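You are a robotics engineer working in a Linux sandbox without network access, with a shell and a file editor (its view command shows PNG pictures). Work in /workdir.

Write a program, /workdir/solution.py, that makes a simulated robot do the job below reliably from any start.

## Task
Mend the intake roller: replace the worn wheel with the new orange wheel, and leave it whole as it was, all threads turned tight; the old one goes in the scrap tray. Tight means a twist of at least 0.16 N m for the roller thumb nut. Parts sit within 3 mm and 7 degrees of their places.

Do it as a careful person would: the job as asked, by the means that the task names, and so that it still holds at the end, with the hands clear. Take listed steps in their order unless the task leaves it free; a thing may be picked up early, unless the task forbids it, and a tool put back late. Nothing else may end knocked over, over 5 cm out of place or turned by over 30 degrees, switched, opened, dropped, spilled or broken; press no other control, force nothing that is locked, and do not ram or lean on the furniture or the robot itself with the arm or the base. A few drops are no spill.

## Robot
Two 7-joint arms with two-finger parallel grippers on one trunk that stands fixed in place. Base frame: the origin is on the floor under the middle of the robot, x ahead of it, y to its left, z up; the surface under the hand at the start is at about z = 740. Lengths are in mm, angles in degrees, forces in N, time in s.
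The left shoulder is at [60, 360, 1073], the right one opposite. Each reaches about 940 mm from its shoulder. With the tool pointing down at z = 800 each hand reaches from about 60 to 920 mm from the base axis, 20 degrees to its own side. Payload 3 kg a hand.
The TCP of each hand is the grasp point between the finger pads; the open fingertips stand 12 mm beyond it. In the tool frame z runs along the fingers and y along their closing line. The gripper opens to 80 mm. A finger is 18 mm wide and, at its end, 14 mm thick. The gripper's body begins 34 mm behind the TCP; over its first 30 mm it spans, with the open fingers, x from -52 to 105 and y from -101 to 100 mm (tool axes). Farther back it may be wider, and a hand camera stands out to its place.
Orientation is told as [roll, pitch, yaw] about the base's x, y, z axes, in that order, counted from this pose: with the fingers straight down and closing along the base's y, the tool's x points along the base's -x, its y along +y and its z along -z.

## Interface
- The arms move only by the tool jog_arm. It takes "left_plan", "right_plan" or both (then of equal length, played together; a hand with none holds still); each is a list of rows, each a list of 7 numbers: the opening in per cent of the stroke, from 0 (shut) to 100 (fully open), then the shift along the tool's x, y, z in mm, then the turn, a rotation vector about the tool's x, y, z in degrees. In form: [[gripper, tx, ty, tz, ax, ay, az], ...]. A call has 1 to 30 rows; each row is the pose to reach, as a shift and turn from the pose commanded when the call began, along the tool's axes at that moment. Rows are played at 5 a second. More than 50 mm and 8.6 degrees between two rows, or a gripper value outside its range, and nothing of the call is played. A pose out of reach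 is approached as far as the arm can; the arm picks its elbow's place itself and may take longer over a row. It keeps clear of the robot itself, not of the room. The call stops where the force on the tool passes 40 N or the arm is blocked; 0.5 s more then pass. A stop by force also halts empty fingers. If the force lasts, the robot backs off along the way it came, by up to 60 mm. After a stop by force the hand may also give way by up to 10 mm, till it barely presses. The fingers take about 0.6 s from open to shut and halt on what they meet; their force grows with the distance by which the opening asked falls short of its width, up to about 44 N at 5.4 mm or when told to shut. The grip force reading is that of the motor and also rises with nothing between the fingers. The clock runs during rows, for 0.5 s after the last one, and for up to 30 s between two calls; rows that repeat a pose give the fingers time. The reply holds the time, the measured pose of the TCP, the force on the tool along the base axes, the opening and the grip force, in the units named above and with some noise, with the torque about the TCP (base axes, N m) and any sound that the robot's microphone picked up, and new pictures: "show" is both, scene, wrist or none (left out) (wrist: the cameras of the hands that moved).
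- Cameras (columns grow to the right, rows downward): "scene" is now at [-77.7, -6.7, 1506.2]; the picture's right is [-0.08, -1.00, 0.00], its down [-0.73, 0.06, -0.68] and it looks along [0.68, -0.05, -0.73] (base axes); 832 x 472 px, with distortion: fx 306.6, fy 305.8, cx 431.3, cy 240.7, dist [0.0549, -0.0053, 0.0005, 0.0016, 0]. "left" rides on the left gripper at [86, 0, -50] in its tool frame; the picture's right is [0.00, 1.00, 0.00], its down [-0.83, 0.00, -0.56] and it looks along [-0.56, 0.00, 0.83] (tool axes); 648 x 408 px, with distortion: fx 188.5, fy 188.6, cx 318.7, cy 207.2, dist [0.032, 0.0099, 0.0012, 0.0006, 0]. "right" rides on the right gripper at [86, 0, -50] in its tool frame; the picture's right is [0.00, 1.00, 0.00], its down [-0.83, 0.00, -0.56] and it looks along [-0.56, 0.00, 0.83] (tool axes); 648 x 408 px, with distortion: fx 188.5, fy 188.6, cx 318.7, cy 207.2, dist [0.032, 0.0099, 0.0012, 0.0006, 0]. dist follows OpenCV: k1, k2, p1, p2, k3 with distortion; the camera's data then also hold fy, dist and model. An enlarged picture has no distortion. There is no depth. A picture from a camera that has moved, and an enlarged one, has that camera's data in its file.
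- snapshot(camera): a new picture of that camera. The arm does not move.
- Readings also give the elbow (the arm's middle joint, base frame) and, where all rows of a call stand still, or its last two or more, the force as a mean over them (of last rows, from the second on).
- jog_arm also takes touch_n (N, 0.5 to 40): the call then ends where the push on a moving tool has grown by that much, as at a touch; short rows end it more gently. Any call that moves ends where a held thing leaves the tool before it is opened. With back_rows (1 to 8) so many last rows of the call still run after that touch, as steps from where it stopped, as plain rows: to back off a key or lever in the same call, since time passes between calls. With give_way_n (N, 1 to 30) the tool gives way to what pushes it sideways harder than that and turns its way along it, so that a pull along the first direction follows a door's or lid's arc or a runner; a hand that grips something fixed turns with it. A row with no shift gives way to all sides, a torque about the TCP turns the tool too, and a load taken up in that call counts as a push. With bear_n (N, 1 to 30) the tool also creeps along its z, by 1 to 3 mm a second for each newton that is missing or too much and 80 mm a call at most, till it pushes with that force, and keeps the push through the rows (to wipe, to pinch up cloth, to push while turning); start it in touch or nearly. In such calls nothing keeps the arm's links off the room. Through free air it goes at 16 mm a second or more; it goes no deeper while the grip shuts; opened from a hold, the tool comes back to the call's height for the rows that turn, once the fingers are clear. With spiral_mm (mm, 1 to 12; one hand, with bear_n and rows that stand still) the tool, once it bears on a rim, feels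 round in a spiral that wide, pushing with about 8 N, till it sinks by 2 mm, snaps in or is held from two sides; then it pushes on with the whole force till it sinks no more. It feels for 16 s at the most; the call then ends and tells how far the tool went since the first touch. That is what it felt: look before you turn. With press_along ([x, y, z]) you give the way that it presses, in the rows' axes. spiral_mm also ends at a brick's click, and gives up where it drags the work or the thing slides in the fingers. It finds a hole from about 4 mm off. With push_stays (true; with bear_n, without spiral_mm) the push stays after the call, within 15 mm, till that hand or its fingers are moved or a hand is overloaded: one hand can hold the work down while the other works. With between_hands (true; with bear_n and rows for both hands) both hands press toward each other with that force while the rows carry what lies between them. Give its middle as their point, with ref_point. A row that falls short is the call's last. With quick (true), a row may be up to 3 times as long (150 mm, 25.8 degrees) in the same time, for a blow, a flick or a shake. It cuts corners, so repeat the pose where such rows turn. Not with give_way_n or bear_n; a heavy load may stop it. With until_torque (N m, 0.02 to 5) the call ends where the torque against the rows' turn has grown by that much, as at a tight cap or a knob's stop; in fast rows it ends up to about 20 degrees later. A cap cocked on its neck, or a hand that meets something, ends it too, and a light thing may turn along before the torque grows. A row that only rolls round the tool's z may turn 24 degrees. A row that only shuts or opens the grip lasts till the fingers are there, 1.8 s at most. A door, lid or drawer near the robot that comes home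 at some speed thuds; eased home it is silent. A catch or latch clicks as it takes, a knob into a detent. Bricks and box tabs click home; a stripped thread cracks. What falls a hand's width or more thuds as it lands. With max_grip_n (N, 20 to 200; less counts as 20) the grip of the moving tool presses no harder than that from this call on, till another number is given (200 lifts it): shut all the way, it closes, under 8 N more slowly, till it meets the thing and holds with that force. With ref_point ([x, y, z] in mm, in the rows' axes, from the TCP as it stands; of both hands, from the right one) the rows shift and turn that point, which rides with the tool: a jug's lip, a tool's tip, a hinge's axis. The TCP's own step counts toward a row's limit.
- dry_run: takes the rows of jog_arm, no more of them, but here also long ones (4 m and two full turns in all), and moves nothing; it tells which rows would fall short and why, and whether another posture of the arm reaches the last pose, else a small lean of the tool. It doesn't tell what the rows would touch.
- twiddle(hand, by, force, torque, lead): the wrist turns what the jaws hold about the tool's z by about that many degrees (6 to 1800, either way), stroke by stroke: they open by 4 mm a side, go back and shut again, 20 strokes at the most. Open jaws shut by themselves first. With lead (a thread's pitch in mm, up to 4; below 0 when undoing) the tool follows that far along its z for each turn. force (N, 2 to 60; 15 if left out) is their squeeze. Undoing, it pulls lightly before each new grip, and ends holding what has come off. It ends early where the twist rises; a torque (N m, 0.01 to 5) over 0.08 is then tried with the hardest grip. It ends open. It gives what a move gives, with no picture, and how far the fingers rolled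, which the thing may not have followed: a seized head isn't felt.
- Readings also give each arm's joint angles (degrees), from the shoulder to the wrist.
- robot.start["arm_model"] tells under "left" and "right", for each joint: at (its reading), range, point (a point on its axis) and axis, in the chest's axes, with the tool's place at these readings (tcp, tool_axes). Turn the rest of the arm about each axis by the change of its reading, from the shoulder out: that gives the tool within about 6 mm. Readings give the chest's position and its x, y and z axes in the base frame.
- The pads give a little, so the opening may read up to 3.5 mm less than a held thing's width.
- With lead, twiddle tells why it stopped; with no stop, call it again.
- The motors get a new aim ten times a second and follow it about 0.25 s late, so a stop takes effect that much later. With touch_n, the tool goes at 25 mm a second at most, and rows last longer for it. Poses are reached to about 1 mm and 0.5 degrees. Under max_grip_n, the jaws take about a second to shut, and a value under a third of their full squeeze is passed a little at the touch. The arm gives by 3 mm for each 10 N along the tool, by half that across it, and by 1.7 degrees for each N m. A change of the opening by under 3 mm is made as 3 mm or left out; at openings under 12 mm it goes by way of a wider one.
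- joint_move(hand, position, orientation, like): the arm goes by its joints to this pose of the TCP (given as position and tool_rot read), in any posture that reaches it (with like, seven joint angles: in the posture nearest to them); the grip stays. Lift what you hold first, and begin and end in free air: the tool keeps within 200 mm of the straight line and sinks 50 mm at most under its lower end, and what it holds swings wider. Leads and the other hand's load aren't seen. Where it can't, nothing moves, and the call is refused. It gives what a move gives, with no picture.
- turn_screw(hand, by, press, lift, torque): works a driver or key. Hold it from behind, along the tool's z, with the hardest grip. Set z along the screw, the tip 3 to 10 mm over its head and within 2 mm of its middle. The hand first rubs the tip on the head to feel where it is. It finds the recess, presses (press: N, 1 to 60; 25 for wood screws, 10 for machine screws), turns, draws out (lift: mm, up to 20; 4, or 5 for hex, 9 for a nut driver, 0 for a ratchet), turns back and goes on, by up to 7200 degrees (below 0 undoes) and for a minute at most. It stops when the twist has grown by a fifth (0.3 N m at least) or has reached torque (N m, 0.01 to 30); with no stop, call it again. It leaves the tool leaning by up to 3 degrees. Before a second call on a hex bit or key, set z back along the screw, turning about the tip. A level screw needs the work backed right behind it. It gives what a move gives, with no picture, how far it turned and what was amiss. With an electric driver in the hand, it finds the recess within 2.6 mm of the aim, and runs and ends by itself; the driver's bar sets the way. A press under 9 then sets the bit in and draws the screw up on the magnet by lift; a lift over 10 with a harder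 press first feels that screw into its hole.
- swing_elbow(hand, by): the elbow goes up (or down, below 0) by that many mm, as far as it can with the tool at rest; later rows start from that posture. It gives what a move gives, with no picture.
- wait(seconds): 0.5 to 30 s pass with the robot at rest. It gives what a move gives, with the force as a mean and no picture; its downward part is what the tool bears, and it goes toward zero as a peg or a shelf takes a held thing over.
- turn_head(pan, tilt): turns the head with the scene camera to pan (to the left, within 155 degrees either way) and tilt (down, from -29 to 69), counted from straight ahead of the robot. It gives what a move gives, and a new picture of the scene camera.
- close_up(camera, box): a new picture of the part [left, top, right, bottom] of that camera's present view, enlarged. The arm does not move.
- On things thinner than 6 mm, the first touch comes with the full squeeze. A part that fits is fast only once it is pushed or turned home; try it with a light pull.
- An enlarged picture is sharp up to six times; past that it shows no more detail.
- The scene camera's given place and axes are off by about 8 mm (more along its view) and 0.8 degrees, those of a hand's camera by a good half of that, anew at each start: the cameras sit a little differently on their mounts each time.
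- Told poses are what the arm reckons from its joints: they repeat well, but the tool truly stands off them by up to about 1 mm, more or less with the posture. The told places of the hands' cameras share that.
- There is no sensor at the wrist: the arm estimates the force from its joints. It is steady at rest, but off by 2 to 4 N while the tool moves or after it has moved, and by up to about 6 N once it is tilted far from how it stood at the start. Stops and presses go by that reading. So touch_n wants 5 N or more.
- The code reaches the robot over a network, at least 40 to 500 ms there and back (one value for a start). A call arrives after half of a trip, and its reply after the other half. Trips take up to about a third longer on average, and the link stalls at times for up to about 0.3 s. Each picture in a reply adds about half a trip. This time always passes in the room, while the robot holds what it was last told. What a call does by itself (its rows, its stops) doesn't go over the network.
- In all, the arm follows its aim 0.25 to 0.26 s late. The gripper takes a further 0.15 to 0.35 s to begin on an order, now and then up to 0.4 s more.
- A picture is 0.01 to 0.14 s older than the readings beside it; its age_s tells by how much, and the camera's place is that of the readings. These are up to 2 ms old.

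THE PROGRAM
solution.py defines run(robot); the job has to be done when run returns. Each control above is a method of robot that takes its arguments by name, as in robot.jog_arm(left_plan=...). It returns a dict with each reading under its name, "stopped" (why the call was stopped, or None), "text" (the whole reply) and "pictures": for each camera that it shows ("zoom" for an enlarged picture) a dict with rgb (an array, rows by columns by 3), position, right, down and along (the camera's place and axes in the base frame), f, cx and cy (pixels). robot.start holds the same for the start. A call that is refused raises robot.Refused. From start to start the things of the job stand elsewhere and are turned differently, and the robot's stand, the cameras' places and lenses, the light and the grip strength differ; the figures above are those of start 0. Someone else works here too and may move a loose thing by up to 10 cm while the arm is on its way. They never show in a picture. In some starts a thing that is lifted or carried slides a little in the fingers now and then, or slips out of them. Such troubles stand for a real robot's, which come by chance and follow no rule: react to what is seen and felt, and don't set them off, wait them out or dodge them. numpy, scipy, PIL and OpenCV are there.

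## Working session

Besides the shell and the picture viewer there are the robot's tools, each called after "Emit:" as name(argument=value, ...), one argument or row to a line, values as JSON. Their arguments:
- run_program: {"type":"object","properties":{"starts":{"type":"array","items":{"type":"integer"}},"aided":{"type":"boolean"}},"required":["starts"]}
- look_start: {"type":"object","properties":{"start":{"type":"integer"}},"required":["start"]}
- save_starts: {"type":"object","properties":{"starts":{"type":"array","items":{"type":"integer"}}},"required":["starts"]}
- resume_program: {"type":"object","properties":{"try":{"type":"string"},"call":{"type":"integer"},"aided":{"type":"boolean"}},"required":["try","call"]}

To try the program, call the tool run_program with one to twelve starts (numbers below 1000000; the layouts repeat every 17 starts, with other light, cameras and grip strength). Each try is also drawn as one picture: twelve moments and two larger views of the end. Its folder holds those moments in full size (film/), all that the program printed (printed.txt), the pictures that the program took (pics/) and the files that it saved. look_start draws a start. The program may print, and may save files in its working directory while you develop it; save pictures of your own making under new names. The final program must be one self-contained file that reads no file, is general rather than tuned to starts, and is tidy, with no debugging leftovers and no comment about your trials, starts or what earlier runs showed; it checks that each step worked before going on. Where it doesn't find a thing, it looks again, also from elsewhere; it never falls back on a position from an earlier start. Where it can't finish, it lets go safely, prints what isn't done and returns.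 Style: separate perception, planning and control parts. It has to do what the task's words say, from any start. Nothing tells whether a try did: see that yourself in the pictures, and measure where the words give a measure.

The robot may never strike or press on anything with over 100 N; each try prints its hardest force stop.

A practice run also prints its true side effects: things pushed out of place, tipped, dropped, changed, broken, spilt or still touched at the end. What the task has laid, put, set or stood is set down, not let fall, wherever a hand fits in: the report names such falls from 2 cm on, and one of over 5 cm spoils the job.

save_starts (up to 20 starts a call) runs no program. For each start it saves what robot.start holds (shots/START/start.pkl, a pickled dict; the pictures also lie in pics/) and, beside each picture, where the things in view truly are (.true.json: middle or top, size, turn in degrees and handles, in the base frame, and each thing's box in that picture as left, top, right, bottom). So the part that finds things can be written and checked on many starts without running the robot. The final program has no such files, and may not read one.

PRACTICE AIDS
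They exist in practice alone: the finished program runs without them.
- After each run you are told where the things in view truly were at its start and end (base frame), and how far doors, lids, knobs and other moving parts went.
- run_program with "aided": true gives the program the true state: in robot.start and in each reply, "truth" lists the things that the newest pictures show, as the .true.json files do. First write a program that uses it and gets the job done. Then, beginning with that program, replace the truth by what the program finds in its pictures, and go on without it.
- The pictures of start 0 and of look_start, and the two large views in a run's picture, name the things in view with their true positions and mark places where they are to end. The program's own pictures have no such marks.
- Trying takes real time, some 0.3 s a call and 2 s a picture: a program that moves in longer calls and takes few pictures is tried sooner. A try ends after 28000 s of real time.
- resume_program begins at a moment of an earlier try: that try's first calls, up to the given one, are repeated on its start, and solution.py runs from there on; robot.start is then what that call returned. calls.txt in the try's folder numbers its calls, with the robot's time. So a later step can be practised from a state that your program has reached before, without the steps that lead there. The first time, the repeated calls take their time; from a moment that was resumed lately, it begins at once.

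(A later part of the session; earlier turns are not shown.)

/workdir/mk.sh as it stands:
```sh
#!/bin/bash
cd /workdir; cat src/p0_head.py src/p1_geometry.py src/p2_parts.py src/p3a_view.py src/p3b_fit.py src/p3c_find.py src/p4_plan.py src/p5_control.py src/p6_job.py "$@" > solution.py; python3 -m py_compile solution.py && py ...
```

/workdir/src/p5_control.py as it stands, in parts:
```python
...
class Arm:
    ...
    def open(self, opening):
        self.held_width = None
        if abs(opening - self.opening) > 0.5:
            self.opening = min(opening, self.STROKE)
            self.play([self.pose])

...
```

```bash
cd /workdir && cat src/p4_plan.py src/p5_control.py
```

```text
# ---------------------------------------------------------------- planning

CRUISE = 255.0      # height of the TCP over the bench at which a held part clears the shaft
GRIP_HEIGHT = 16.5  # of the TCP over a held part's underside: the fingertips just clear the bench
HOVER = 45.0        # the last look at a part is taken from this far over the grip


def grip_pose(foot, heading, tilt, bank=0.0):
    """Holds a part that stands at `foot` with the lowest corner of the pads."""
    heading, tilt = np.asarray(heading, float), np.asarray(tilt, float)
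    corner = np.interp(tilt, [0, 15, 45], [0.0, -3.0, 1.0])[..., None] * direction(heading)
    return pose_at(foot + GRIP_HEIGHT * UP - corner, heading, tilt, bank)


def hover_pose(grip):
    """Over the grip and set back, so that the camera looks down more steeply."""
    return shifted(grip, HOVER * UP - 12.0 * direction(grip[..., 3]))


def approach_opening(kind):
    return 2 * kind.radius + 20.0


@dataclass(eq=False)
class Thing:
    kind: Kind
    seat: float = 0.0       # the height of its underside over the bench when it is on the shaft
    frame: Frame = None     # where it was last seen off the shaft


class Bench:
    """What stands where, as far as it has been seen."""
    CELL, REACH = 5.0, 600.0

    def __init__(self, foot, stack):
        self.foot, self.stack, self.loose = foot, stack, []
        self.grid = level_grid(foot, self.REACH, self.CELL)
        self.bare, self.tall, self.table = np.zeros((3, *self.grid.shape[:2]), bool)

    def add_view(self, bare):
        """Whatever hides the wood up to the end of sight may be tall, except on the robot's side of the bench."""
        self.bare |= bare
        labels, _ = ndimage.label(ndimage.binary_opening(self.bare))
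        wood = labels == np.bincount(labels[labels > 0], minlength=1).argmax()
        offset = self.grid - self.foot
        distance = np.linalg.norm(offset, axis=-1)
        sector = (np.degrees(np.arctan2(offset[..., 1], offset[..., 0])) % 360 // 3).astype(int)
        sight = np.array(ndimage.maximum(distance * wood, sector, np.arange(120)))
        self.table = self.grid[..., 0] > np.percentile(self.grid[wood][:, 0], 0.5)
        self.tall = self.table & (distance > np.maximum(sight[sector], 120.0))

    def refresh(self, bare, visible):
        self.bare[visible] = bare[visible]

    def note(self, thing, frame):
        """Records a thing's place, or None once it is picked up; its outline is no longer unknown clutter."""
        for place in (thing.frame, frame):
            if place is not None:
                self.bare |= self.footprint(thing.kind, place)
        thing.frame = frame
        self.loose = [other for other in self.loose if other is not thing] + [thing] * (frame is not None)

    def footprint(self, kind, frame):
        spread = np.linalg.norm(kind.outline[:, 0, :2], axis=1).max() + 0.8 * kind.height + 8.0
        return level_distance(self.grid, frame.origin) < spread

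    def behind_roller(self, eye, points):
        """Which points the roller hides from a camera."""
        hidden = np.zeros(points.shape[:-1], bool)
        for radius, height in ((58.0, 30.0), (28.0, 90.0), (28.0, 125.0), (28.0, 165.0), (18.0, 210.0)):
            share = (eye[2] - self.foot[2] - height) / (eye[2] - points[..., 2:])
            hidden |= level_distance(eye + share * (points - eye), self.foot) < radius
        return hidden

    def may_be(self, thing, place):
        """Whether a thing could lie at a place, going by what else is known."""
        others = [other for other in self.loose if other is not thing and other.kind is not TRAY]
        return (self.look_up(self.table & ~self.tall, place)
                and all(level_distance(place, other.frame.origin) > other.kind.radius for other in others))

    def clutter(self):
        known = ndimage.binary_closing(self.bare) | (level_distance(self.grid, self.foot) < 90.0)
        for thing in self.loose:
            known |= self.footprint(thing.kind, thing.frame)
        return self.table & ~known

    def distance_map(self, cells):
        if not cells.any():
            return np.full(cells.shape, np.inf)
        return np.maximum(ndimage.distance_transform_edt(~cells) - 0.5, 0) * self.CELL

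    def look_up(self, chart, points):
        index = np.rint((points - self.grid[0, 0])[..., :2] / self.CELL).astype(int).clip(0, len(chart) - 1)
        return chart[index[..., 0], index[..., 1]]

    def distance_to(self, thing, points):
        """Level distance from the edge of a loose thing; below zero inside the tray."""
        if thing.kind is TRAY:
            beyond = np.abs((points - thing.frame.origin) @ thing.frame.axes)[..., :2] - TRAY.radius
            return np.linalg.norm(beyond.clip(0), axis=-1) + beyond.max(-1).clip(None, 0)
        return (level_distance(points, thing.frame.origin) - thing.kind.radius).clip(0)

    def obstacles(self, ignore=()):
        """A function that gives the gap between balls and the surroundings, with or without the roller."""
        charts = [(self.distance_map(self.tall), 275.0), (self.distance_map(self.clutter()), 48.0)]
        roller = [(55.0, 8.0), (32.0, 32.0), (25.4, 92.5), (10.5, 117.2), (7.3, HEX_TOP), (4.0, STUD_TOP)]
        roller += [(thing.kind.radius, thing.seat + thing.kind.height) for thing in self.stack]

        def gaps(centres, radii, with_roller):
            height = centres[..., 2] - self.foot[2]
            prisms = [(self.look_up(chart, centres), top) for chart, top in charts]
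            prisms += [((np.abs(self.distance_to(thing, centres) + 1.5) - 1.5).clip(0), thing.kind.height)
                       for thing in self.loose if thing not in ignore]
            from_axis = np.where(with_roller[:, None], level_distance(centres, self.foot), np.inf)
            prisms += [((from_axis - radius).clip(0), top) for radius, top in roller]
            nearest = np.min([np.hypot(level, (height - top).clip(0)) for level, top in prisms], 0)
            return (nearest - radii).min(-1)
        return gaps

    def parking_places(self, kind, count=45):
        """Bare places for a part, near the roller and the robot, that leave room to get at the other things."""
        places = self.grid[::4, ::4].reshape(-1, 3)
        room = self.look_up(self.distance_map(self.clutter() | ~self.table), places) - kind.radius
        from_roller = level_distance(places, self.foot)
        from_edge = self.look_up(self.distance_map(~self.table), places)
        cost = from_roller + 0.3 * (places[:, 0] - self.foot[0]) + 3 * (60.0 - room).clip(0) + (150.0 - from_edge).clip(0)
        for thing in self.loose:
            apart = self.distance_to(thing, places) - kind.radius
            room = np.minimum(room, apart)
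            cost += 3 * ((70.0 if thing.kind is ORANGE_WHEEL else 45.0) - apart).clip(0)
        usable = np.flatnonzero((room > 22.0) & (from_roller > 115.0) & (from_roller < 380.0))
        best = usable[np.argsort(cost[usable])[:count]]
        return places[best], cost[best]


class Linkage:
    """An arm's kinematics, for many postures at once."""
    LEVER = 200.0       # mm that weigh as much as a radian
    STRAIGHT_ELBOW = 29.0

    def __init__(self, model, chest_position, chest_axes):
        chest = Frame(np.array(chest_position, float), np.array(chest_axes, float).T)
        self.rest, self.limits = np.array(model["at"], float), np.array(model["range"], float)
        self.limits[3, 0] = max(self.limits[3, 0], self.STRAIGHT_ELBOW)
        self.points, self.ways = chest.place(np.array(model["point"])), np.array(model["axis"]) @ chest.axes.T
        self.tool = chest.carrying(Frame(np.array(model["tcp"], float), np.array(model["tool_axes"], float).T))

    def forward(self, joints):
        """The TCP, the tool's axes, the joints' points and the Jacobian."""
        turn, shift = np.tile(np.eye(3), (len(joints), 1, 1)), np.zeros((len(joints), 3))
        points, ways = [], []
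        for point, way, angle in zip(self.points, self.ways, (joints - self.rest).T):
            points.append(turn @ point + shift)
            ways.append(turn @ way)
            turn = turn @ Rotation.from_rotvec(angle[:, None] * way, degrees=True).as_matrix()
            shift = points[-1] - turn @ point
        points, ways, tcp = np.stack(points, 1), np.stack(ways, 1), turn @ self.tool.origin + shift
        jacobian = np.concatenate([np.cross(ways, tcp[:, None] - points), self.LEVER * ways], -1).transpose(0, 2, 1)
        return tcp, turn @ self.tool.axes, points, jacobian

    def follow(self, joints, poses):
        """Steps to nearby poses with the least joint motion, as the arm does. Also tells by how much it fell short."""
        goal = tool_axes(poses)
        for _ in range(3):
            tcp, axes, points, jacobian = self.forward(joints)
            turn = Rotation.from_matrix(goal @ axes.transpose(0, 2, 1)).as_rotvec()
            error = np.concatenate([poses[:, :3] - tcp, self.LEVER * turn], 1)
            square = jacobian @ jacobian.transpose(0, 2, 1)
            step = np.degrees(jacobian.transpose(0, 2, 1) @ np.linalg.solve(square + 25 * np.eye(6), error[..., None]))
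            joints = joints + step[..., 0].clip(-15, 15)
        return joints, points, square, np.linalg.norm(error, axis=1)

    def margin(self, joints):
        return np.minimum(joints - self.limits[:, 0], self.limits[:, 1] - joints).min(1)


class Planner:
    """Chooses how an arm takes and leaves things by rehearsing many ways of doing it."""

    def __init__(self, arm, bench):
        self.arm, self.bench = arm, bench

    def cruising(self, pose):
        return at_height(pose, self.bench.foot[2] + CRUISE)

    def route(self, start, goal):
        """Up, across and down; straight where the two poses are close."""
        start, goal = np.broadcast_arrays(start, goal)
        close = (level_distance(start, goal) < 30.0) & (np.abs(start - goal)[..., 3:].max(-1) < 16.0)
        rise = np.where(close[..., None], start, at_height(start, np.maximum(start[..., 2], self.bench.foot[2] + CRUISE)))
        return [rise, np.where(close[..., None], at_height(goal, np.maximum(start, goal)[..., 2]), self.cruising(goal)), goal]

    def headings(self, step, reach=330.0):
        return self.arm.pose[3] + step * np.arange(-(reach // step), reach // step + 1)

    def rehearse(self, stops, opening, ignore):
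        """A cost for each way of visiting the stops in turn; infinite where the arm can't or would touch something."""
        count, linkage = len(stops[0]), self.arm.linkage
        gaps = self.bench.obstacles(ignore)
        balls = np.concatenate(hand_balls(opening))
        radii = np.concatenate([balls[:, 3], [62.0, 56.0, 56.0]])
        joints, here = np.tile(self.arm.joints, (count, 1)), np.tile(self.arm.pose, (count, 1))
        alive, travel = np.arange(count), np.zeros(count)
        gap, margin, agility = (np.full(count, np.inf) for _ in range(3))
        for stop in stops:
            for corner in self.route(here, stop):
                for poses in steps_between(here, corner, 45.0, 12.0) if np.any(here != corner) else []:
                    poses = poses[alive]
                    moved, points, square, short = linkage.follow(joints[alive], poses)
                    hand = poses[:, None, :3] + balls[:, :3] @ tool_axes(poses).transpose(0, 2, 1)
                    forearm = [points[:, 4] + share * (points[:, 3] - points[:, 4]) for share in (0.0, 0.25, 0.5)]
                    centres = np.concatenate([hand, np.stack(forearm, 1)], 1)
                    off_shaft = level_distance(poses, self.bench.foot) > 6.0
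                    over_bench = (centres[:, 8:, 2] - radii[8:]).min(1) - self.bench.foot[2] + 12.0
                    leaving = 30.0 * (np.linalg.norm(poses[:, :3] - self.arm.pose[:3], axis=1) < 50.0) * (poses[:, 2] > self.arm.pose[2])
                    gap[alive] = np.min([gap[alive], gaps(centres, radii, off_shaft) + leaving, over_bench], 0)
                    margin[alive] = np.minimum(margin[alive], np.where(short < 3.0, linkage.margin(moved), -1.0))
                    travel[alive] += np.abs(moved - joints[alive]).max(1)
                    joints[alive] = moved
                    alive = alive[(gap[alive] > 2.0) & (margin[alive] > 5.0)]
                    if not len(alive):
                        return np.full(count, np.inf)
                here = corner
            jacobian = linkage.forward(joints)[3]
            agility = np.minimum(agility, np.linalg.svd(jacobian, compute_uv=False)[:, -1])
        cost = np.full(count, np.inf)
        cost[alive] = (8 * (20.0 - gap).clip(0) + 3 * (25.0 - margin).clip(0) + 3 * (60.0 - agility).clip(0) + 0.15 * travel)[alive]
        self.last = (gap, margin, agility, travel)
        return cost

    def choose(self, stops, opening, ignore=(), bias=0.0):
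        """The best of the ways, as its stops, or None."""
        stops = [stop.reshape(-1, 6) for stop in np.broadcast_arrays(*stops)]
        if not len(stops[0]):
            return None
        cost = self.rehearse(stops, opening, ignore) + np.ravel(bias)
        self.best = [round(float(v[cost.argmin()]), 1) for v in (cost, *self.last)] if np.isfinite(cost.min()) else None
        return [stop[cost.argmin()] for stop in stops] if np.isfinite(cost.min()) else None

    def on_shaft(self, thing, heading):
        return grip_pose(self.bench.foot + thing.seat * UP, heading, thing.kind.tilt)

    def at_shaft(self, thing):
        """The grip on a part of the stack."""
        way = self.choose([self.on_shaft(thing, self.headings(10.0))], approach_opening(thing.kind))
        return way and way[0]

    def for_strokes(self, nut, turn):
        """A grip on the nut from which the wrist has room for a stroke; positive turns undo it."""
        grip = self.on_shaft(nut, self.headings(6.0, 360.0))
        way = self.choose([grip, shifted(grip, turn=turn)], approach_opening(NUT))
        return way and way[0]

    def parking(self, thing, grip):
        """Where to set down a part that is taken with this grip."""
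        places, cost = self.bench.parking_places(thing.kind)
        turns = np.arange(-60.0, 61.0, 20.0) if grip[4] > 10 else np.arange(-270.0, 271.0, 45.0)
        goals = grip_pose(places[:, None], grip[3] + turns, grip[4], grip[5])
        way = self.choose([grip, goals], approach_opening(thing.kind), [thing], np.repeat(0.5 * cost, len(turns)))
        return way and way[1]

    def fitting(self, thing, shaft_yaw):
        """The grips on the bench and on the shaft that bring a part's bore in line with the shaft."""
        headings = self.headings(10.0, 200.0)[:, None]
        sixths = np.arange(-2, 3)
        turn = wrap(shaft_yaw - thing.frame.yaw, 120.0) + 60.0 * sixths
        grips = grip_pose(thing.frame.origin, headings, thing.kind.tilt)
        bias = np.broadcast_to(25.0 * (sixths % 2) * (thing.kind.period == 120), (len(headings), len(sixths)))
        return self.choose([grips, self.on_shaft(thing, headings + turn)], approach_opening(thing.kind), [thing], bias)

    def taking(self, thing, tilts, banks=(0.0,)):
        """Any grip on a part that stands on the bench."""
        heading, tilt, bank = np.meshgrid(self.headings(10.0, 270.0), tilts, banks, indexing="ij")
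        grips = grip_pose(thing.frame.origin, heading, tilt, bank)
        way = self.choose([grips], approach_opening(thing.kind), [thing], 8.0 * np.abs(bank))
        return way and way[0]

    def dropping(self, hold, tray):
        """Where a held wheel meets the tray's floor. A more upright hand clears the rim; the wheel then slants a little."""
        heading, tilt = np.meshgrid(self.headings(10.0, 200.0), (28.0, 18.0, 8.0), indexing="ij")
        poses = pose_at(np.zeros(3), heading, tilt)
        axes = tool_axes(poses)
        middle, upright = axes @ hold.place(UP * WORN_WHEEL.height / 2), np.abs(axes[..., 2, :] @ hold.axes[:, 2])
        below = WORN_WHEEL.radius * np.sqrt(1 - upright ** 2) + WORN_WHEEL.height / 2 * upright
        poses = shifted(poses, tray.frame.origin + (TRAY_FLOOR + below[..., None]) * UP - middle)
        way = self.choose([poses], 2 * WORN_WHEEL.radius + 8.0, bias=3.0 * (28.0 - tilt))
        return way and way[0]

    def viewpoint(self, point, heading, tilt, height=CRUISE):
        """A pose over a point, as near to the wished heading as the arm allows."""
        headings = self.headings(10.0)
        poses = pose_at(at_height(point, self.bench.foot[2] + height), headings, tilt)
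        way = self.choose([poses], self.arm.opening, bias=0.0 if heading is None else 4.0 * np.abs(wrap(headings - heading)))
        return way and way[0]


# ---------------------------------------------------------------- control

class Slipped(Trouble):
    """What the hand held has left it."""


class Arm:
    """One arm. `pose` and `opening` are what was last commanded."""
    STROKE = 80.0

    def __init__(self, robot, name):
        start = robot.start
        self.robot, self.name, self.reading = robot, name, start
        self.linkage = Linkage(start["arm_model"][name], start["chest position"], start["chest axes"])
        self.pose = pose_at(np.zeros(3), 180.0, 0.0)
        self.pose, self.opening, self.held_width = self.measured(), self.STROKE, None

    @property
    def joints(self):
        return np.array(self.reading[f"{self.name}_joint angles"], float)

    @property
    def width(self):
        return self.reading[f"{self.name}_opening"]

    def measured(self):
        turn = Rotation.from_euler("xyz", self.reading[f"{self.name}_tool_rot"], degrees=True).as_matrix()
        return pose_from(np.array(self.reading[f"{self.name}_position"], float), turn @ np.diag([-1.0, 1.0, -1.0]), self.pose[3])

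    def play(self, poses, **options):
        """One call through the poses. Returns why it was stopped, if it was."""
        axes, goals = tool_axes(self.pose), np.array(poses)
        turns = Rotation.from_matrix(axes.T @ tool_axes(goals)).as_rotvec(degrees=True)
        for before, turn in zip(turns, turns[1:]):
            if np.linalg.norm(turn - before) > 180:
                turn -= 360 * turn / (np.linalg.norm(turn) + 1e-9)
        share = np.full((len(goals), 1), 100 * min(self.opening / self.STROKE, 1.0))
        rows = np.hstack([share, (goals[:, :3] - self.pose[:3]) @ axes, turns])
        self.reading = self.robot.jog_arm(**{f"{self.name}_plan": rows.tolist()}, **options)
        stopped = self.reading["stopped"]
        self.pose = goals[-1]
        if stopped or "bear_n" in options:
            self.pose = self.measured()
        if self.held_width is not None and self.width < self.held_width - 6.0:
            self.held_width = None
            raise Slipped("the part slipped out of the hand")
        return stopped

    def move(self, *goals, step=40.0, settle=False):
        """Through free air. With `settle`, the last pose is met as closely as the readings tell."""
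        poses = [self.pose]
        for goal in goals:
            if np.abs(goal - poses[-1]).max() > 1e-6:
                poses += steps_between(poses[-1], goal, step) + [goal]
        poses = poses[1:len(poses) - (not settle)] or [self.pose]
        for first in range(0, len(poses), 30):
            stopped = self.play(poses[first:first + 30])
            if stopped or np.linalg.norm(self.measured()[:3] - self.pose[:3]) > 6.0:
                self.pose = self.measured()
                raise Trouble(f"the {self.name} arm did not get through: {stopped or 'out of reach'}")
        for _ in range(2 * settle):
            if np.abs(self.measured() - goals[-1]).max() < 0.35:
                break
            self.pose = self.measured()
            self.play([goals[-1]] * 2)

    def feel_to(self, goal, force=6.0):
        """Goes slowly toward the goal. Returns whether it met something."""
        return bool(self.play(steps_between(self.pose, goal, 5.0)[-30:], touch_n=force))

    def roll(self, turn, rise=0.0, step=24.0, **options):
        """Turns the upright hand about its own axis; positive is anticlockwise from above."""
        return self.play(steps_between(self.pose, shifted(self.pose, rise * UP, turn), 5.0, step - 1e-3 * (step < 24)), **options)

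    def search_down(self, width):
        """Bears on a rim and feels round for the hole."""
        self.play([self.pose] * 3, bear_n=8, spiral_mm=width, press_along=(-tool_axes(self.pose)[2]).tolist())

    def open(self, opening):
        self.held_width = None
        if abs(opening - self.opening) > 0.5:
            self.opening = min(opening, self.STROKE)
            self.play([self.pose])

    def grip(self, width, force=30.0):
        """Shuts the fingers. Returns whether they hold something of that width."""
        self.opening = 0.0
        self.play([self.pose], max_grip_n=force)
        if self.width > width + 2.5:
            self.play([self.pose] * 3)
        if -4.0 < self.width - width < 2.5:
            self.held_width = self.width
        return self.held_width is not None


class HandCamera:
    """Takes an arm's pictures and corrects them for how the camera really sits."""

    def __init__(self, robot, arm):
        self.robot, self.arm = robot, arm
        self.first = View.of(robot.start["pictures"][arm.name])
        self.seat = Frame(self.first.position, self.first.axes).seen_from(Frame.of_tool(arm.measured()))
        self.mount, self.wood = np.zeros(6), wood_colour(self.first)

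    def corrected(self, view):
        """The view as it truly was taken, and the tool's frame at that moment."""
        tool = Frame(view.position, view.axes).carrying(Frame.upright(np.zeros(3)).seen_from(self.seat))
        return replace(view.remounted(tool.axes, self.mount), wood=self.wood), tool

    def foreseen(self, pose=None):
        place = Frame.of_tool(self.arm.measured() if pose is None else pose).carrying(self.seat)
        return self.corrected(replace(self.first, position=place.origin, axes=place.axes))

    def sees(self, point, radius):
        view, tool = self.foreseen()
        rim = point + radius * direction(np.arange(8) * 45.0)
        return view.shows(rim).all() and not hidden_by_hand(view, tool, self.arm.width, rim).any()

    def wide(self):
        return View.of(self.robot.snapshot(camera=self.arm.name)["pictures"][self.arm.name])

    def close_up(self, point, radius):
        box = self.foreseen()[0].box_around(point, radius)
        return View.of(self.robot.close_up(camera=self.arm.name, box=box)["pictures"]["zoom"])
```

```bash
cd /workdir && cat src/p6_job.py dev/harness.py dev/common.py
```

```text
# ---------------------------------------------------------------- the job

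STROKE_TURN = 288.0
NUT_GRIP = 40.0         # N; enough to hold a twist well over what is asked
NUT_TWIST = 0.3         # N m
NUT_LEAD_IN = 11.0      # the nut meets the stud this far over its seat
TRIES = 5


class Mender:
    def __init__(self, robot):
        self.robot = robot
        self.arms = {name: Arm(robot, name) for name in ("left", "right")}
        self.cameras = {name: HandCamera(robot, arm) for name, arm in self.arms.items()}
        self.parts = [Thing(kind, seat) for kind, seat in STACK]
        self.new_wheel, self.tray = Thing(ORANGE_WHEEL, self.parts[0].seat), Thing(TRAY)
        self.arm = self.camera = self.bench = self.planner = None
        self.shaft_yaw = 0.0
        self.held = self.hold = None    # the part in the hand, and its frame in tool axes

    def steps(self):
        worn, *above, nut = self.parts
        yield "find the roller, the new wheel and the tray", self.survey, ()
        yield "take off the thumb nut", self.take_off, (nut,)
        for part in reversed(above):
            yield f"take off the {part.kind.name}", self.take_off, (part,)
        yield "put the worn wheel in the scrap tray", self.scrap, (worn,)
        for part in (self.new_wheel, *above):
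            yield f"put on the {part.kind.name}", self.put_on, (part,)
        yield "screw on the thumb nut", self.screw_on, (nut,)

    # ------------------------------------------------------------ getting about

    def travel(self, goal, settle=False):
        if goal is None:
            raise Trouble("the arm has no clear way there")
        self.arm.move(*self.planner.route(self.arm.pose, goal), settle=settle)

    def rise(self):
        if self.arm.pose[2] < self.planner.cruising(self.arm.pose)[2]:
            self.arm.move(self.planner.cruising(self.arm.pose), step=25.0)

    def stand_by(self, arm):
        side = 1 if arm.name == "left" else -1
        arm.move(at_height(arm.pose, 1200.0), pose_at(np.array([330.0, 480.0 * side, 1200.0]), arm.pose[3], 0.0))

    # ------------------------------------------------------------ looking

    def survey(self):
        for foot in self.roller_candidates():
            name = "left" if foot[1] > 0 else "right"
            self.stand_by(self.arms["right" if name == "left" else "left"])
            self.arm, self.camera = self.arms[name], self.cameras[name]
            if self.measure_roller(foot):
                break
        else:
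            raise Trouble("the roller was not found")
        self.find(self.new_wheel)
        self.find(self.tray)

    def roller_candidates(self):
        view = View.of(self.robot.start["pictures"]["scene"])
        yield from spot_roller(replace(view, wood=wood_colour(view)), BENCH_HEIGHT)[:2]
        for arm in self.arms.values():
            self.stand_by(arm)
        for pan in (0.0, 25.0, -25.0):
            view = View.of(self.robot.turn_head(pan=pan, tilt=45.0)["pictures"]["scene"])
            yield from spot_roller(replace(view, wood=wood_colour(view)), BENCH_HEIGHT)[:2]

    def use_bench(self, foot):
        self.bench = Bench(foot, list(self.parts))
        self.planner = Planner(self.arm, self.bench)

    def measure_roller(self, foot):
        """Views the nut from several sides. That gives the roller's axis, the camera's true seat and a map of the bench."""
        camera, nut, side = self.camera, self.parts[-1], 1 if self.arm.name == "right" else -1
        outward = np.degrees(np.arctan2(*(foot - self.arm.linkage.points[0])[1::-1]))
        tour = ((180.0, 0.0, 300.0), (outward - 100 * side, 0.0, 275.0), (outward - 70 * side, 45.0, CRUISE),
                (outward - 35 * side, 45.0, 330.0), (outward + 20 * side, 45.0, CRUISE), (outward, 0.0, 275.0))
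        sightings, wide_views = [], []
        self.use_bench(foot)
        for heading, tilt, height in tour:
            pose = self.planner.viewpoint(foot, heading, tilt, height)
            if pose is None:
                continue
            self.arm.move(at_height(pose, max(pose[2], self.arm.pose[2])), pose, pose)
            wide_views.append(camera.wide())
            camera.wood = np.median([wood_colour(view) for view in wide_views], 0)
            if not sightings:
                near = [place for place in spot_roller(camera.corrected(wide_views[-1])[0], BENCH_HEIGHT)
                        if level_distance(place, foot) < 70.0]
                foot = near[0] if near else foot
            told = camera.close_up(foot + (nut.seat + NUT.height) * UP, 30.0 if sightings else 42.0)
            view, tool = camera.corrected(told)
            fit = OutlineFitter(view, NUT).fit(Frame.upright(foot + nut.seat * UP), 10.0 if len(sightings) > 1 else 24.0,
                                               (5.0, 5.0, 8.0, 0.01, 0.01, 0.01), np.arange(-16.0, 17.0, 8.0))
            self.trace("nut", view, NUT, fit)
            if fit.share > 0.55:
                sightings.append((told, tool.axes, told.position + (fit.frame.origin - view.position) @ view.axes @ told.axes.T))
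                camera.mount, seat, misfits = solve_mount(sightings)
                if misfits.max() > 1.5:
                    sightings.pop(misfits.argmax())
                    camera.mount, seat, _ = solve_mount(sightings)
                foot = seat - nut.seat * UP
        if len(sightings) < 4:
            return False
        self.use_bench(foot)
        for told in wide_views:
            view, tool = camera.corrected(told)
            self.bench.add_view(bare_wood(view, self.bench.grid) & ~hidden_by_hand(view, tool, self.arm.width, self.bench.grid))
        return True

    def look_round(self):
        """A wide view, which also brings the map of the bench up to date."""
        view, tool = self.camera.corrected(self.camera.wide())
        grid = self.bench.grid
        steep = level_distance(grid, view.position) < 1.2 * (view.position[2] - grid[..., 2])
        visible = view.shows(grid) & steep & ~hidden_by_hand(view, tool, self.arm.width, grid)
        self.bench.refresh(bare_wood(view, grid), visible & ~self.bench.behind_roller(view.position, grid))
        return view, tool

    def inspect(self, kind, guess, reach=6.0, freedom=LEVEL, least=0.6):
        """The frame of a part that a close-up shows near the guess, or None."""
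        view, _ = self.camera.corrected(self.camera.close_up(guess.place(kind.height * UP), 1.3 * kind.radius + reach + 3.0))
        fit = OutlineFitter(view, kind).fit(guess, reach, freedom)
        self.trace("inspect", view, kind, fit)
        return fit.frame if fit.share >= least else None

    def vantages(self, thing):
        """Moves from one place to look for a thing from to the next."""
        self.rise()
        if self.arm.pose[4] > 20:
            yield
        around = [self.bench.foot + 170.0 * direction(np.array(angle)) for angle in (180.0, 90.0, -90.0)]
        wishes = [(thing.frame.origin, None)] * (thing.frame is not None) + [(self.bench.foot, heading) for heading in (-60.0, 60.0)]
        for point, heading in wishes + [(point, 0.0) for point in around]:
            pose = self.planner.viewpoint(point, heading, 45.0)
            if pose is not None:
                self.travel(pose)
                yield

    def find(self, thing):
        """Searches the bench for a loose thing, from where it was last seen outward."""
        bench, kind = self.bench, thing.kind
        grid = level_grid(bench.foot + kind.height * UP, 450.0, 2.5)
        last = bench.foot if thing.frame is None else thing.frame.origin
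        for _ in self.vantages(thing):
            view, tool = self.look_round()
            visible = ~hidden_by_hand(view, tool, self.arm.width, grid) & ~bench.behind_roller(view.position, grid)
            places = [place for place in spot_kind(view, kind, grid, visible) if bench.may_be(thing, place)]
            for place in sorted(places[:6], key=lambda place: level_distance(place, last))[:3]:
                frame = self.inspect(kind, Frame.upright(at_height(place, bench.foot[2])), 9.0)
                if frame is not None:
                    bench.note(thing, Frame.upright(at_height(frame.origin, bench.foot[2]), frame.yaw))
                    return
        raise Trouble(f"the {kind.name} was not found")

    def confirm(self, thing):
        """Whether a close-up shows the thing at the place on record, which is then made exact."""
        frame = self.inspect(thing.kind, thing.frame)
        if frame is not None:
            self.bench.note(thing, Frame.upright(at_height(frame.origin, self.bench.foot[2]), frame.yaw))
        return frame is not None

    def measure_shaft(self):
        frame = self.inspect(SHAFT_END, Frame.upright(self.bench.foot + HEX_TOP * UP), 1.6)
        if frame is None:
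            raise Trouble("the shaft's end was not seen")
        self.shaft_yaw = frame.yaw

    def check_hold(self):
        """Measures how the held part lies in the hand."""
        kind = self.held.kind
        guess = Frame.of_tool(self.arm.measured()).carrying(self.hold)
        view, tool = self.camera.corrected(self.camera.close_up(guess.place(kind.height * UP), 1.3 * kind.radius + 10.0))
        fit = OutlineFitter(view, kind).fit(guess, 5.0, LOOSE)
        self.trace("hold", view, kind, fit)
        if fit.share >= 0.5:
            self.hold = fit.frame.seen_from(tool)
        return fit.share >= 0.5

    # ------------------------------------------------------------ taking and leaving

    def take(self, thing, grip, frame, force=30.0):
        """Closes on a part from just above it."""
        self.arm.move(shifted(grip, 12.0 * UP), step=25.0)
        if self.arm.feel_to(grip, 8.0):
            raise Trouble(f"the hand met something at the {thing.kind.name}")
        if not self.arm.grip(2 * thing.kind.radius, force):
            raise Trouble(f"the fingers missed the {thing.kind.name}")
        self.held, self.hold = thing, frame.seen_from(Frame.of_tool(grip))
        self.bench.note(thing, None)

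    def let_go(self, clearance=16.0):
        thing, frame = self.held, Frame.of_tool(self.arm.measured()).carrying(self.hold)
        self.held = None
        self.arm.open(2 * thing.kind.radius + clearance)
        return Frame.upright(at_height(frame.origin, self.bench.foot[2]), frame.yaw)

    def lower_until_touch(self, pose):
        self.travel(None if pose is None else shifted(pose, 14.0 * UP))
        if not self.arm.feel_to(shifted(pose, -6.0 * UP)):
            raise Trouble("nothing met the part where it was to be set down")

    def set_down(self, pose):
        thing = self.held
        self.lower_until_touch(pose)
        self.bench.note(thing, self.let_go())
        self.arm.move(hover_pose(self.arm.pose), step=20.0)
        if not self.confirm(thing):
            self.find(thing)

    def pick_up(self, thing, plan):
        """Takes a part from the bench with the first of the poses that `plan` gives, and returns them."""
        for _ in range(TRIES):
            poses = plan()
            if poses is None:
                return None
            self.arm.open(max(approach_opening(thing.kind), self.arm.opening * (self.arm.pose[2] > poses[0][2] + 100)))
            self.travel(hover_pose(poses[0]))
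            planned = thing.frame
            if not self.confirm(thing):
                self.find(thing)
                continue
            self.arm.open(approach_opening(thing.kind))
            grip = shifted(poses[0], thing.frame.origin - planned.origin)
            self.take(thing, grip, thing.frame)
            return poses
        raise Trouble(f"the {thing.kind.name} keeps moving")

    def lift_off_shaft(self, part, grip):
        self.travel(self.planner.cruising(grip), settle=True)
        self.arm.open(approach_opening(part.kind))
        if part.kind is NUT:
            self.unscrew(part, grip)
        else:
            self.take(part, grip, Frame.upright(self.bench.foot + part.seat * UP, self.shaft_yaw))
        self.rise()
        self.bench.stack.remove(part)
        self.check_hold()

    def take_off(self, part):
        grip = self.planner.for_strokes(part, STROKE_TURN) if part.kind is NUT else self.planner.at_shaft(part)
        if part.kind is not NUT:
            self.travel(None if grip is None else self.planner.cruising(grip))
            self.look_round()
            if part is self.parts[-3]:
                self.measure_shaft()
        self.lift_off_shaft(part, grip)
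        self.set_down(self.planner.parking(part, self.arm.pose))

    def scrap(self, wheel):
        grip = self.planner.at_shaft(wheel)
        self.travel(None if grip is None else self.planner.cruising(grip))
        self.find(self.tray)
        self.lift_off_shaft(wheel, self.planner.at_shaft(wheel))
        self.lower_until_touch(self.planner.dropping(self.hold, self.tray))
        frame = self.let_go(8.0)
        self.rise()
        self.inspect(wheel.kind, Frame.upright(frame.origin + TRAY_FLOOR * UP), 15.0)

    def bring_nearer(self, thing):
        """Moves a part to where the leaning hand can get at it."""
        def plan():
            grip = self.planner.taking(thing, (45.0, 35.0, 25.0, 15.0, 0.0))
            return None if grip is None else [grip]
        if self.pick_up(thing, plan) is None:
            raise Trouble(f"the {thing.kind.name} is out of reach")
        self.rise()
        self.set_down(self.planner.parking(thing, self.arm.pose))

    def fetch(self, part):
        """Brings a part over the shaft, in line with it. Returns the pose that would have it on its seat."""
        def plan():
            if part.kind is not NUT:
                return self.planner.fitting(part, self.shaft_yaw)
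            grip = self.planner.taking(part, (0.0,))
            return None if grip is None else [grip]
        poses = self.pick_up(part, plan)
        if poses is None:
            self.bring_nearer(part)
            poses = self.pick_up(part, plan)
        if poses is None:
            raise Trouble(f"the {part.kind.name} is out of reach")
        self.rise()
        self.check_hold()
        grip = self.planner.for_strokes(part, -STROKE_TURN) if part.kind is NUT else poses[1]
        self.travel(None if grip is None else self.planner.cruising(grip), settle=True)
        self.check_hold()
        now = Frame.of_tool(grip).carrying(self.hold)
        turn = wrap(self.shaft_yaw - now.yaw, 60.0) if part.kind.period else 0.0
        grip = shifted(grip, turn=turn)
        return shifted(grip, self.bench.foot + part.seat * UP - Frame.of_tool(grip).carrying(self.hold).origin)

    def put_on(self, part):
        seated = self.fetch(part)
        arm = self.arm
        arm.move(shifted(seated, (STUD_TOP + 5.0 - part.seat) * UP), step=15.0, settle=True)
        for twist in (0.0, 3.0, -3.0, 6.0, -6.0):
            arm.feel_to(shifted(at_height(arm.pose, seated[2]), -4.0 * UP))
            self.trace("felt", arm.measured()[2] - seated[2])
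            if arm.measured()[2] - seated[2] < 3.0:
                break
            arm.move(shifted(at_height(seated, arm.pose[2] + 2.0), turn=twist), settle=True)
            arm.search_down(2.0)
            self.trace("spiral", arm.measured() - seated)
        else:
            raise Trouble(f"the {part.kind.name} does not go onto the shaft")
        self.let_go()
        self.bench.stack.append(part)
        self.rise()
        self.inspect(part.kind, Frame.upright(self.bench.foot + part.seat * UP, self.shaft_yaw), 1.6)

    # ------------------------------------------------------------ the thumb nut

    def nut_is_caught(self):
        """Tries the held nut with a light pull."""
        arm, rest = self.arm, self.arm.pose
        before = arm.measured()[2]
        arm.play([shifted(rest, 3.0 * UP)] * 2)
        caught = arm.measured()[2] - before < 1.8
        self.trace("pull", arm.measured()[2] - before)
        if caught:
            arm.play([rest])
        return caught

    def regrip_nut(self, start):
        self.arm.open(2 * NUT.radius + 10.0)
        self.arm.roll(start[3] - self.arm.pose[3])
        self.arm.move(at_height(start, self.arm.pose[2]), settle=True)
        if not self.arm.grip(2 * NUT.radius, NUT_GRIP):
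            raise Trouble("the fingers missed the thumb nut")

    def unscrew(self, nut, grip):
        self.take(nut, grip, Frame.upright(self.bench.foot + nut.seat * UP), NUT_GRIP)
        for _ in range(16):
            if self.arm.roll(STROKE_TURN, PITCH * STROKE_TURN / 360):
                raise Trouble("the thumb nut jams")
            if not self.nut_is_caught():
                return
            self.regrip_nut(grip)
        raise Trouble("the thumb nut does not come off")

    def screw_on(self, nut):
        seated = self.fetch(nut)
        arm = self.arm
        arm.move(shifted(seated, (STUD_TOP + 5.0 - nut.seat) * UP), step=15.0, settle=True)
        arm.feel_to(shifted(seated, 5.0 * UP))
        self.trace("felt", arm.measured()[2] - seated[2])
        if arm.measured()[2] - seated[2] > NUT_LEAD_IN + 2.0:
            arm.search_down(2.0)
            self.trace("spiral", arm.measured() - seated)
        for _ in range(3):
            arm.roll(-STROKE_TURN, bear_n=5)
            arm.pose = pose_from(arm.pose[:3], tool_axes(arm.pose), seated[3] - STROKE_TURN)
            self.trace("started", arm.measured() - seated)
            if self.nut_is_caught():
                break
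            arm.roll(STROKE_TURN)
        else:
            raise Trouble("the thumb nut does not take the thread")
        start = self.planner.on_shaft(nut, seated[3])
        for _ in range(14):
            self.regrip_nut(start)
            if arm.roll(-STROKE_TURN, -PITCH * STROKE_TURN / 360, until_torque=NUT_TWIST):
                arm.pose[3] = start[3] - (start[3] - arm.pose[3] + 30) % 360 + 30
                self.trace("stopped", arm.measured() - seated)
                self.regrip_nut(start)
                if arm.roll(-60.0, step=3.0, until_torque=NUT_TWIST):
                    self.trace("tight", arm.measured() - seated)
                    break
        else:
            raise Trouble("the thumb nut does not come tight")
        self.let_go()
        self.bench.stack.append(nut)
        self.rise()
        self.inspect(NUT, Frame.upright(self.bench.foot + nut.seat * UP), 1.6)

    def trace(self, *what):
        pass


def run(robot):
    mender = Mender(robot)
    for name, step, things in mender.steps():
        mender.trace("STEP", name)
        step(*things)


# ======== development harness
import pickle, time, traceback, sys
np.set_printoptions(precision=1, suppress=True, linewidth=200)
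_LOG=open('log.txt','w')
def log(*a): print(*a,file=_LOG,flush=True)
_NAMES={'green wheel':'green wheel','orange wheel':'orange wheel','worn wheel':'worn wheel','spacer':'roller spacer','bearing':'roller bearing','thumb nut':'roller thumb nut','scrap tray':'rol scrap'}
class Spy:
    def __init__(s,robot): s._r=robot; s.start=robot.start; s.Refused=robot.Refused; s.n=0; s.last=robot.start; s.t=0; s.truth=robot.start.get('truth') or []
    def __getattr__(s,name):
        f=getattr(s._r,name)
        def call(**kw):
            r=f(**kw); s.n+=1; s.last=r; s.t=r.get('t',s.t)
            if r.get('pictures') and r.get('truth'): s.truth=r['truth']
            x=[l for l in r['text'].split('\n') if l.startswith(('heard','stopped')) or 'reach' in l or 'went' in l]
            x=[l[:170] for l in x if 'changed by as much' not in l]
            if x: log(f'   [{s.n}] t={s.t} TEXT',' | '.join(x))
            if name=='jog_arm':
                h='left' if 'left_plan' in kw else 'right'
                print(s.n,s.t,h,len(kw[h+'_plan']),{k:v for k,v in kw.items() if 'plan' not in k and k!='press_along'},r[h+'_position'],r[h+'_tool_rot'],'F',r[h+'_wrist_force'],'M',r[h+'_moment'],'o',r[h+'_opening'],r[h+'_gripper_force'],[int(v) for v in r[h+'_joint angles']],bool(r['stopped']),file=_CALLS,flush=True)
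            return r
        return call
_CALLS=open('moves.txt','w'); _FITS=[]
def _trace(self,tag,*a):
    r=self.robot; head=f'[{r.n}] t={r.t}'
    if a and isinstance(a[0],View):
        view,kind,fit=a[:3]; c=fit.frame.place(UP*kind.height/2); txt=''
        ts=[t for t in r.truth if t['name']==_NAMES.get(kind.name)]; t=None
        if ts:
            t=min(ts,key=lambda t:np.linalg.norm(np.array(t.get('centre') or t['top'])-c)); e=c-np.array(t.get('centre') or t['top'])
            txt=f"err {e} yaw {wrap(fit.frame.yaw-t['yaw'],60 if kind is not TRAY else 90):.1f} true tilt {t.get('tilt')}"
        extra=''
        if tag=='hold':
            d=fit.frame.origin-Frame.of_tool(self.arm.measured()).carrying(self.hold).origin; extra=f'moved {d} w {self.arm.width}'
        log(head,tag,kind.name,fit.frame.origin,f'yaw {fit.frame.yaw:.1f} lean {fit.frame.lean:.1f} share {fit.share:.2f}',txt,extra)
        _FITS.append(dict(n=r.n,tag=tag,kind=kind.name,view={k:v for k,v in vars(view).items() if k!='rgb'},fit=(fit.frame.origin,fit.frame.axes,fit.share),truth=t,pose=self.arm.measured(),width=self.arm.width))
    else: log(head,tag,*[np.round(v,1) if not isinstance(v,str) else v for v in a])
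    if tag=='STEP':
        st={k:v for k,v in vars(self).items() if k in ('parts','new_wheel','tray','bench','shaft_yaw')}
        if self.bench is not None and a[0].startswith('take off the thumb'): log('   foot',self.bench.foot,'mount',self.camera.mount,self.arm.name)
Mender.trace=_trace
_choose=Planner.choose
def _ch(self,*a,**k):
    t0=time.time(); w=_choose(self,*a,**k); n=sys._getframe(1).f_code.co_name
    if n!='viewpoint' or w is None: log('   plan',n,None if w is None else w[-1],getattr(self,'best',None),f'{time.time()-t0:.1f}s')
    return w
Planner.choose=_ch
_run=run
def run(robot):
    spy=Spy(robot)
    try: _run(spy); log('END ok',spy.t)
    except Exception as e: log('END',spy.n,spy.t,repr(e)); log(traceback.format_exc()[-900:])
    pickle.dump(_FITS,open('fits.pkl','wb'))
import pickle,glob,sys,time
for f in ('p0_head','p1_geometry','p2_parts','p3a_view','p3b_fit','p3c_find','p4_plan'):
    try: exec(compile(open(f'/workdir/src/{f}.py').read(),f,'exec'))
    except FileNotFoundError: pass
np.set_printoptions(precision=2,suppress=True,linewidth=170)
from PIL import Image,ImageDraw
def recs(pat='runs/014_*/rec.pkl'):
    return {int(f.split('start')[1].split('/')[0]):pickle.load(open(f,'rb')) for f in sorted(glob.glob(pat))}
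def tr(r,name):
    for src in [r['start']]+list(r['shots'].values()):
        for t in src.get('truth') or []:
            if t['name']==name: return t
def sheet(ims,cols,path='view/m.png'):
    ims=[Image.fromarray(np.clip(i,0,255).astype(np.uint8)) if isinstance(i,np.ndarray) else i for i in ims]
    w=max(i.width for i in ims);h=max(i.height for i in ims)
    M=Image.new('RGB',(w*cols,h*((len(ims)+cols-1)//cols)))
    for k,i in enumerate(ims): M.paste(i,(k%cols*w,k//cols*h))
    M.save(path)
def drawfit(v,outline,frame,size=300,rad=None,label=''):
    p=v.project(frame.place(outline[:,0])); c=p.mean(0); r=np.abs(p-c).max()*1.3 if rad is None else rad/v.pixel_size(frame.origin)
    k=size/2/r; M=np.array([[k,0,size/2-k*c[0]],[0,k,size/2-k*c[1]]])
    im=cv2.warpAffine(255*(np.clip(v.rgb,0,255)/255)**0.7,M,(size,size),flags=cv2.INTER_CUBIC).clip(0,255).astype(np.uint8)
    for q in (p-c)*k+size/2: cv2.circle(im,(int(q[0]*8),int(q[1]*8)),6,(0,255,255),-1,cv2.LINE_AA,3)
    cv2.putText(im,label,(2,12),0,0.42,(255,255,0),1,cv2.LINE_AA); return im
```

```bash
cd /workdir && python3 - <<'E'
p='src/p6_job.py'; s=open(p).read()
s=s.replace("""        wishes = [(thing.frame.origin, None)] * (thing.frame is not None) + [(self.bench.foot, heading) for heading in (-60.0, 60.0)]
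""","""        wishes = [] if thing.frame is None else [(thing.frame.origin, None)]
        wishes += [(self.bench.foot, heading) for heading in (-60.0, 60.0)]
""")
open(p,'w').write(s)
E
./mk.sh dev/harness.py; cat runs/015_start13/log.txt | cut -c1-200 | head -30; cat runs/015_start13/moves.txt | cut -c1-220
```

```text
[0] t=0 STEP find the roller, the new wheel and the tray
[4] t=6.8 nut thumb nut [500.3 -29.8 938.9] yaw -0.0 lean 0.0 share 0.85 err [-4.7  0.2 -3.1] yaw 30.0 true tilt 0 
[7] t=12.1 nut thumb nut [506.8 -30.7 938.1] yaw 0.0 lean 0.0 share 0.94 err [ 1.8 -0.7 -3.9] yaw -30.0 true tilt 0 
[10] t=15.8 nut thumb nut [506.5 -29.8 939.2] yaw -0.0 lean 0.0 share 0.79 err [ 1.5  0.2 -2.8] yaw 30.0 true tilt 0 
[13] t=18.4 nut thumb nut [504.3 -29.3 943.1] yaw -0.0 lean 0.0 share 0.77 err [-0.7  0.7  1.1] yaw 30.0 true tilt 0 
[17] t=29.2 nut thumb nut [504.  -28.7 942.6] yaw -0.0 lean 0.0 share 0.73 err [-1.   1.3  0.6] yaw 30.0 true tilt 0 
[21] t=40.2 nut thumb nut [505.  -27.8 943.2] yaw -0.0 lean 0.0 share 0.70 err [-0.   2.2  1.2] yaw 30.0 true tilt 0 
END 21 40.2 AttributeError("'NoneType' object has no attribute 'origin'")
Traceback (most recent call last):
  File "solution.py", line 1305, in run
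    try: _run(spy); log('END ok',spy.t)
         ~~~~^^^^^
  File "solution.py", line 1253, in run
    step(*things)
    ~~~~^^^^^^^^^
  File "solution.py", line 924, in survey
    self.find(self.new_wheel)
    ~~~~~~~~~^^^^^^^^^^^^^^^^
  File "solution.py", line 1013, in find
    for _ in self.vantages(thing):
             ~~~~~~~~~~~~~^^^^^^^
  File "solution.py", line 1001, in vantages
    wishes = [(thing.frame.origin, None)] * (thing.frame is not None) + [(self.bench.foot, heading) for heading in (-60.0, 60.0)]
               ^^^^^^^^^^^^^^^^^^
AttributeError: 'NoneType' object has no attribute 'origin'

1 3.4 left 12 {} [330.2, 480.4, 1199.8] [-0.1, -0.2, 0.0] F [1.0, 1.6, -0.2] M [-0.25, 0.14, 0.0] o 80.1 0.0 [-3, -50, -13, 141, -10, 88, -12] False
2 6.8 right 13 {} [489.1, -19.6, 1039.6] [0.1, 0.0, 0.1] F [-1.6, 0.2, 1.5] M [0.1, -0.27, 0.07] o 80.1 0.1 [19, 1, 18, 121, 0, 57, 38] False
5 12.1 right 17 {} [500.5, -29.3, 1015.4] [0.1, 0.2, 120.0] F [0.0, -0.2, 0.8] M [-0.01, -0.07, -0.12] o 80.1 0.1 [17, 4, 20, 122, -2, 53, -81] False
8 15.8 right 9 {} [503.4, -28.6, 994.8] [-0.2, 44.9, 149.9] F [-0.8, -0.1, 4.4] M [0.17, -0.04, 0.14] o 80.1 0.1 [25, 5, 21, 129, -62, 53, -60] False
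11 18.4 right 4 {} [504.2, -28.8, 1070.6] [-0.1, 45.3, -179.9] F [-0.7, -0.4, 3.4] M [0.07, 0.07, -0.04] o 80.1 0.0 [21, -8, 16, 137, -63, 27, -88] False
14 26.4 right 30 {} [504.2, -29.1, 1070.2] [-0.2, 45.1, -55.3] F [0.0, -0.7, -1.4] M [0.21, 0.27, -0.07] o 80.1 0.1 [18, 6, 4, 115, 45, 75, 60] False
15 29.2 right 10 {} [504.1, -29.1, 995.1] [0.2, 45.3, -109.8] F [-0.4, -1.0, -0.8] M [0.32, 0.06, -0.09] o 80.1 0.2 [24, 0, 11, 137, 84, 23, 70] False
18 36.9 right 30 {} [504.4, -28.7, 1009.5] [-0.1, 12.7, 126.0] F [-0.5, 0.6, 1.5] M [-0.01, -0.22, 0.12] o 80.1 0.1 [19, 5, 21, 121, -18, 55, -75] False
19 40.2 right 12 {} [504.3, -28.5, 1015.5] [-0.1, 0.0, -139.9] F [0.5, -0.1, 1.4] M [0.02, -0.04, 0.09] o 80.1 0.0 [13, 4, 23, 121, -2, 54, -181] False
```

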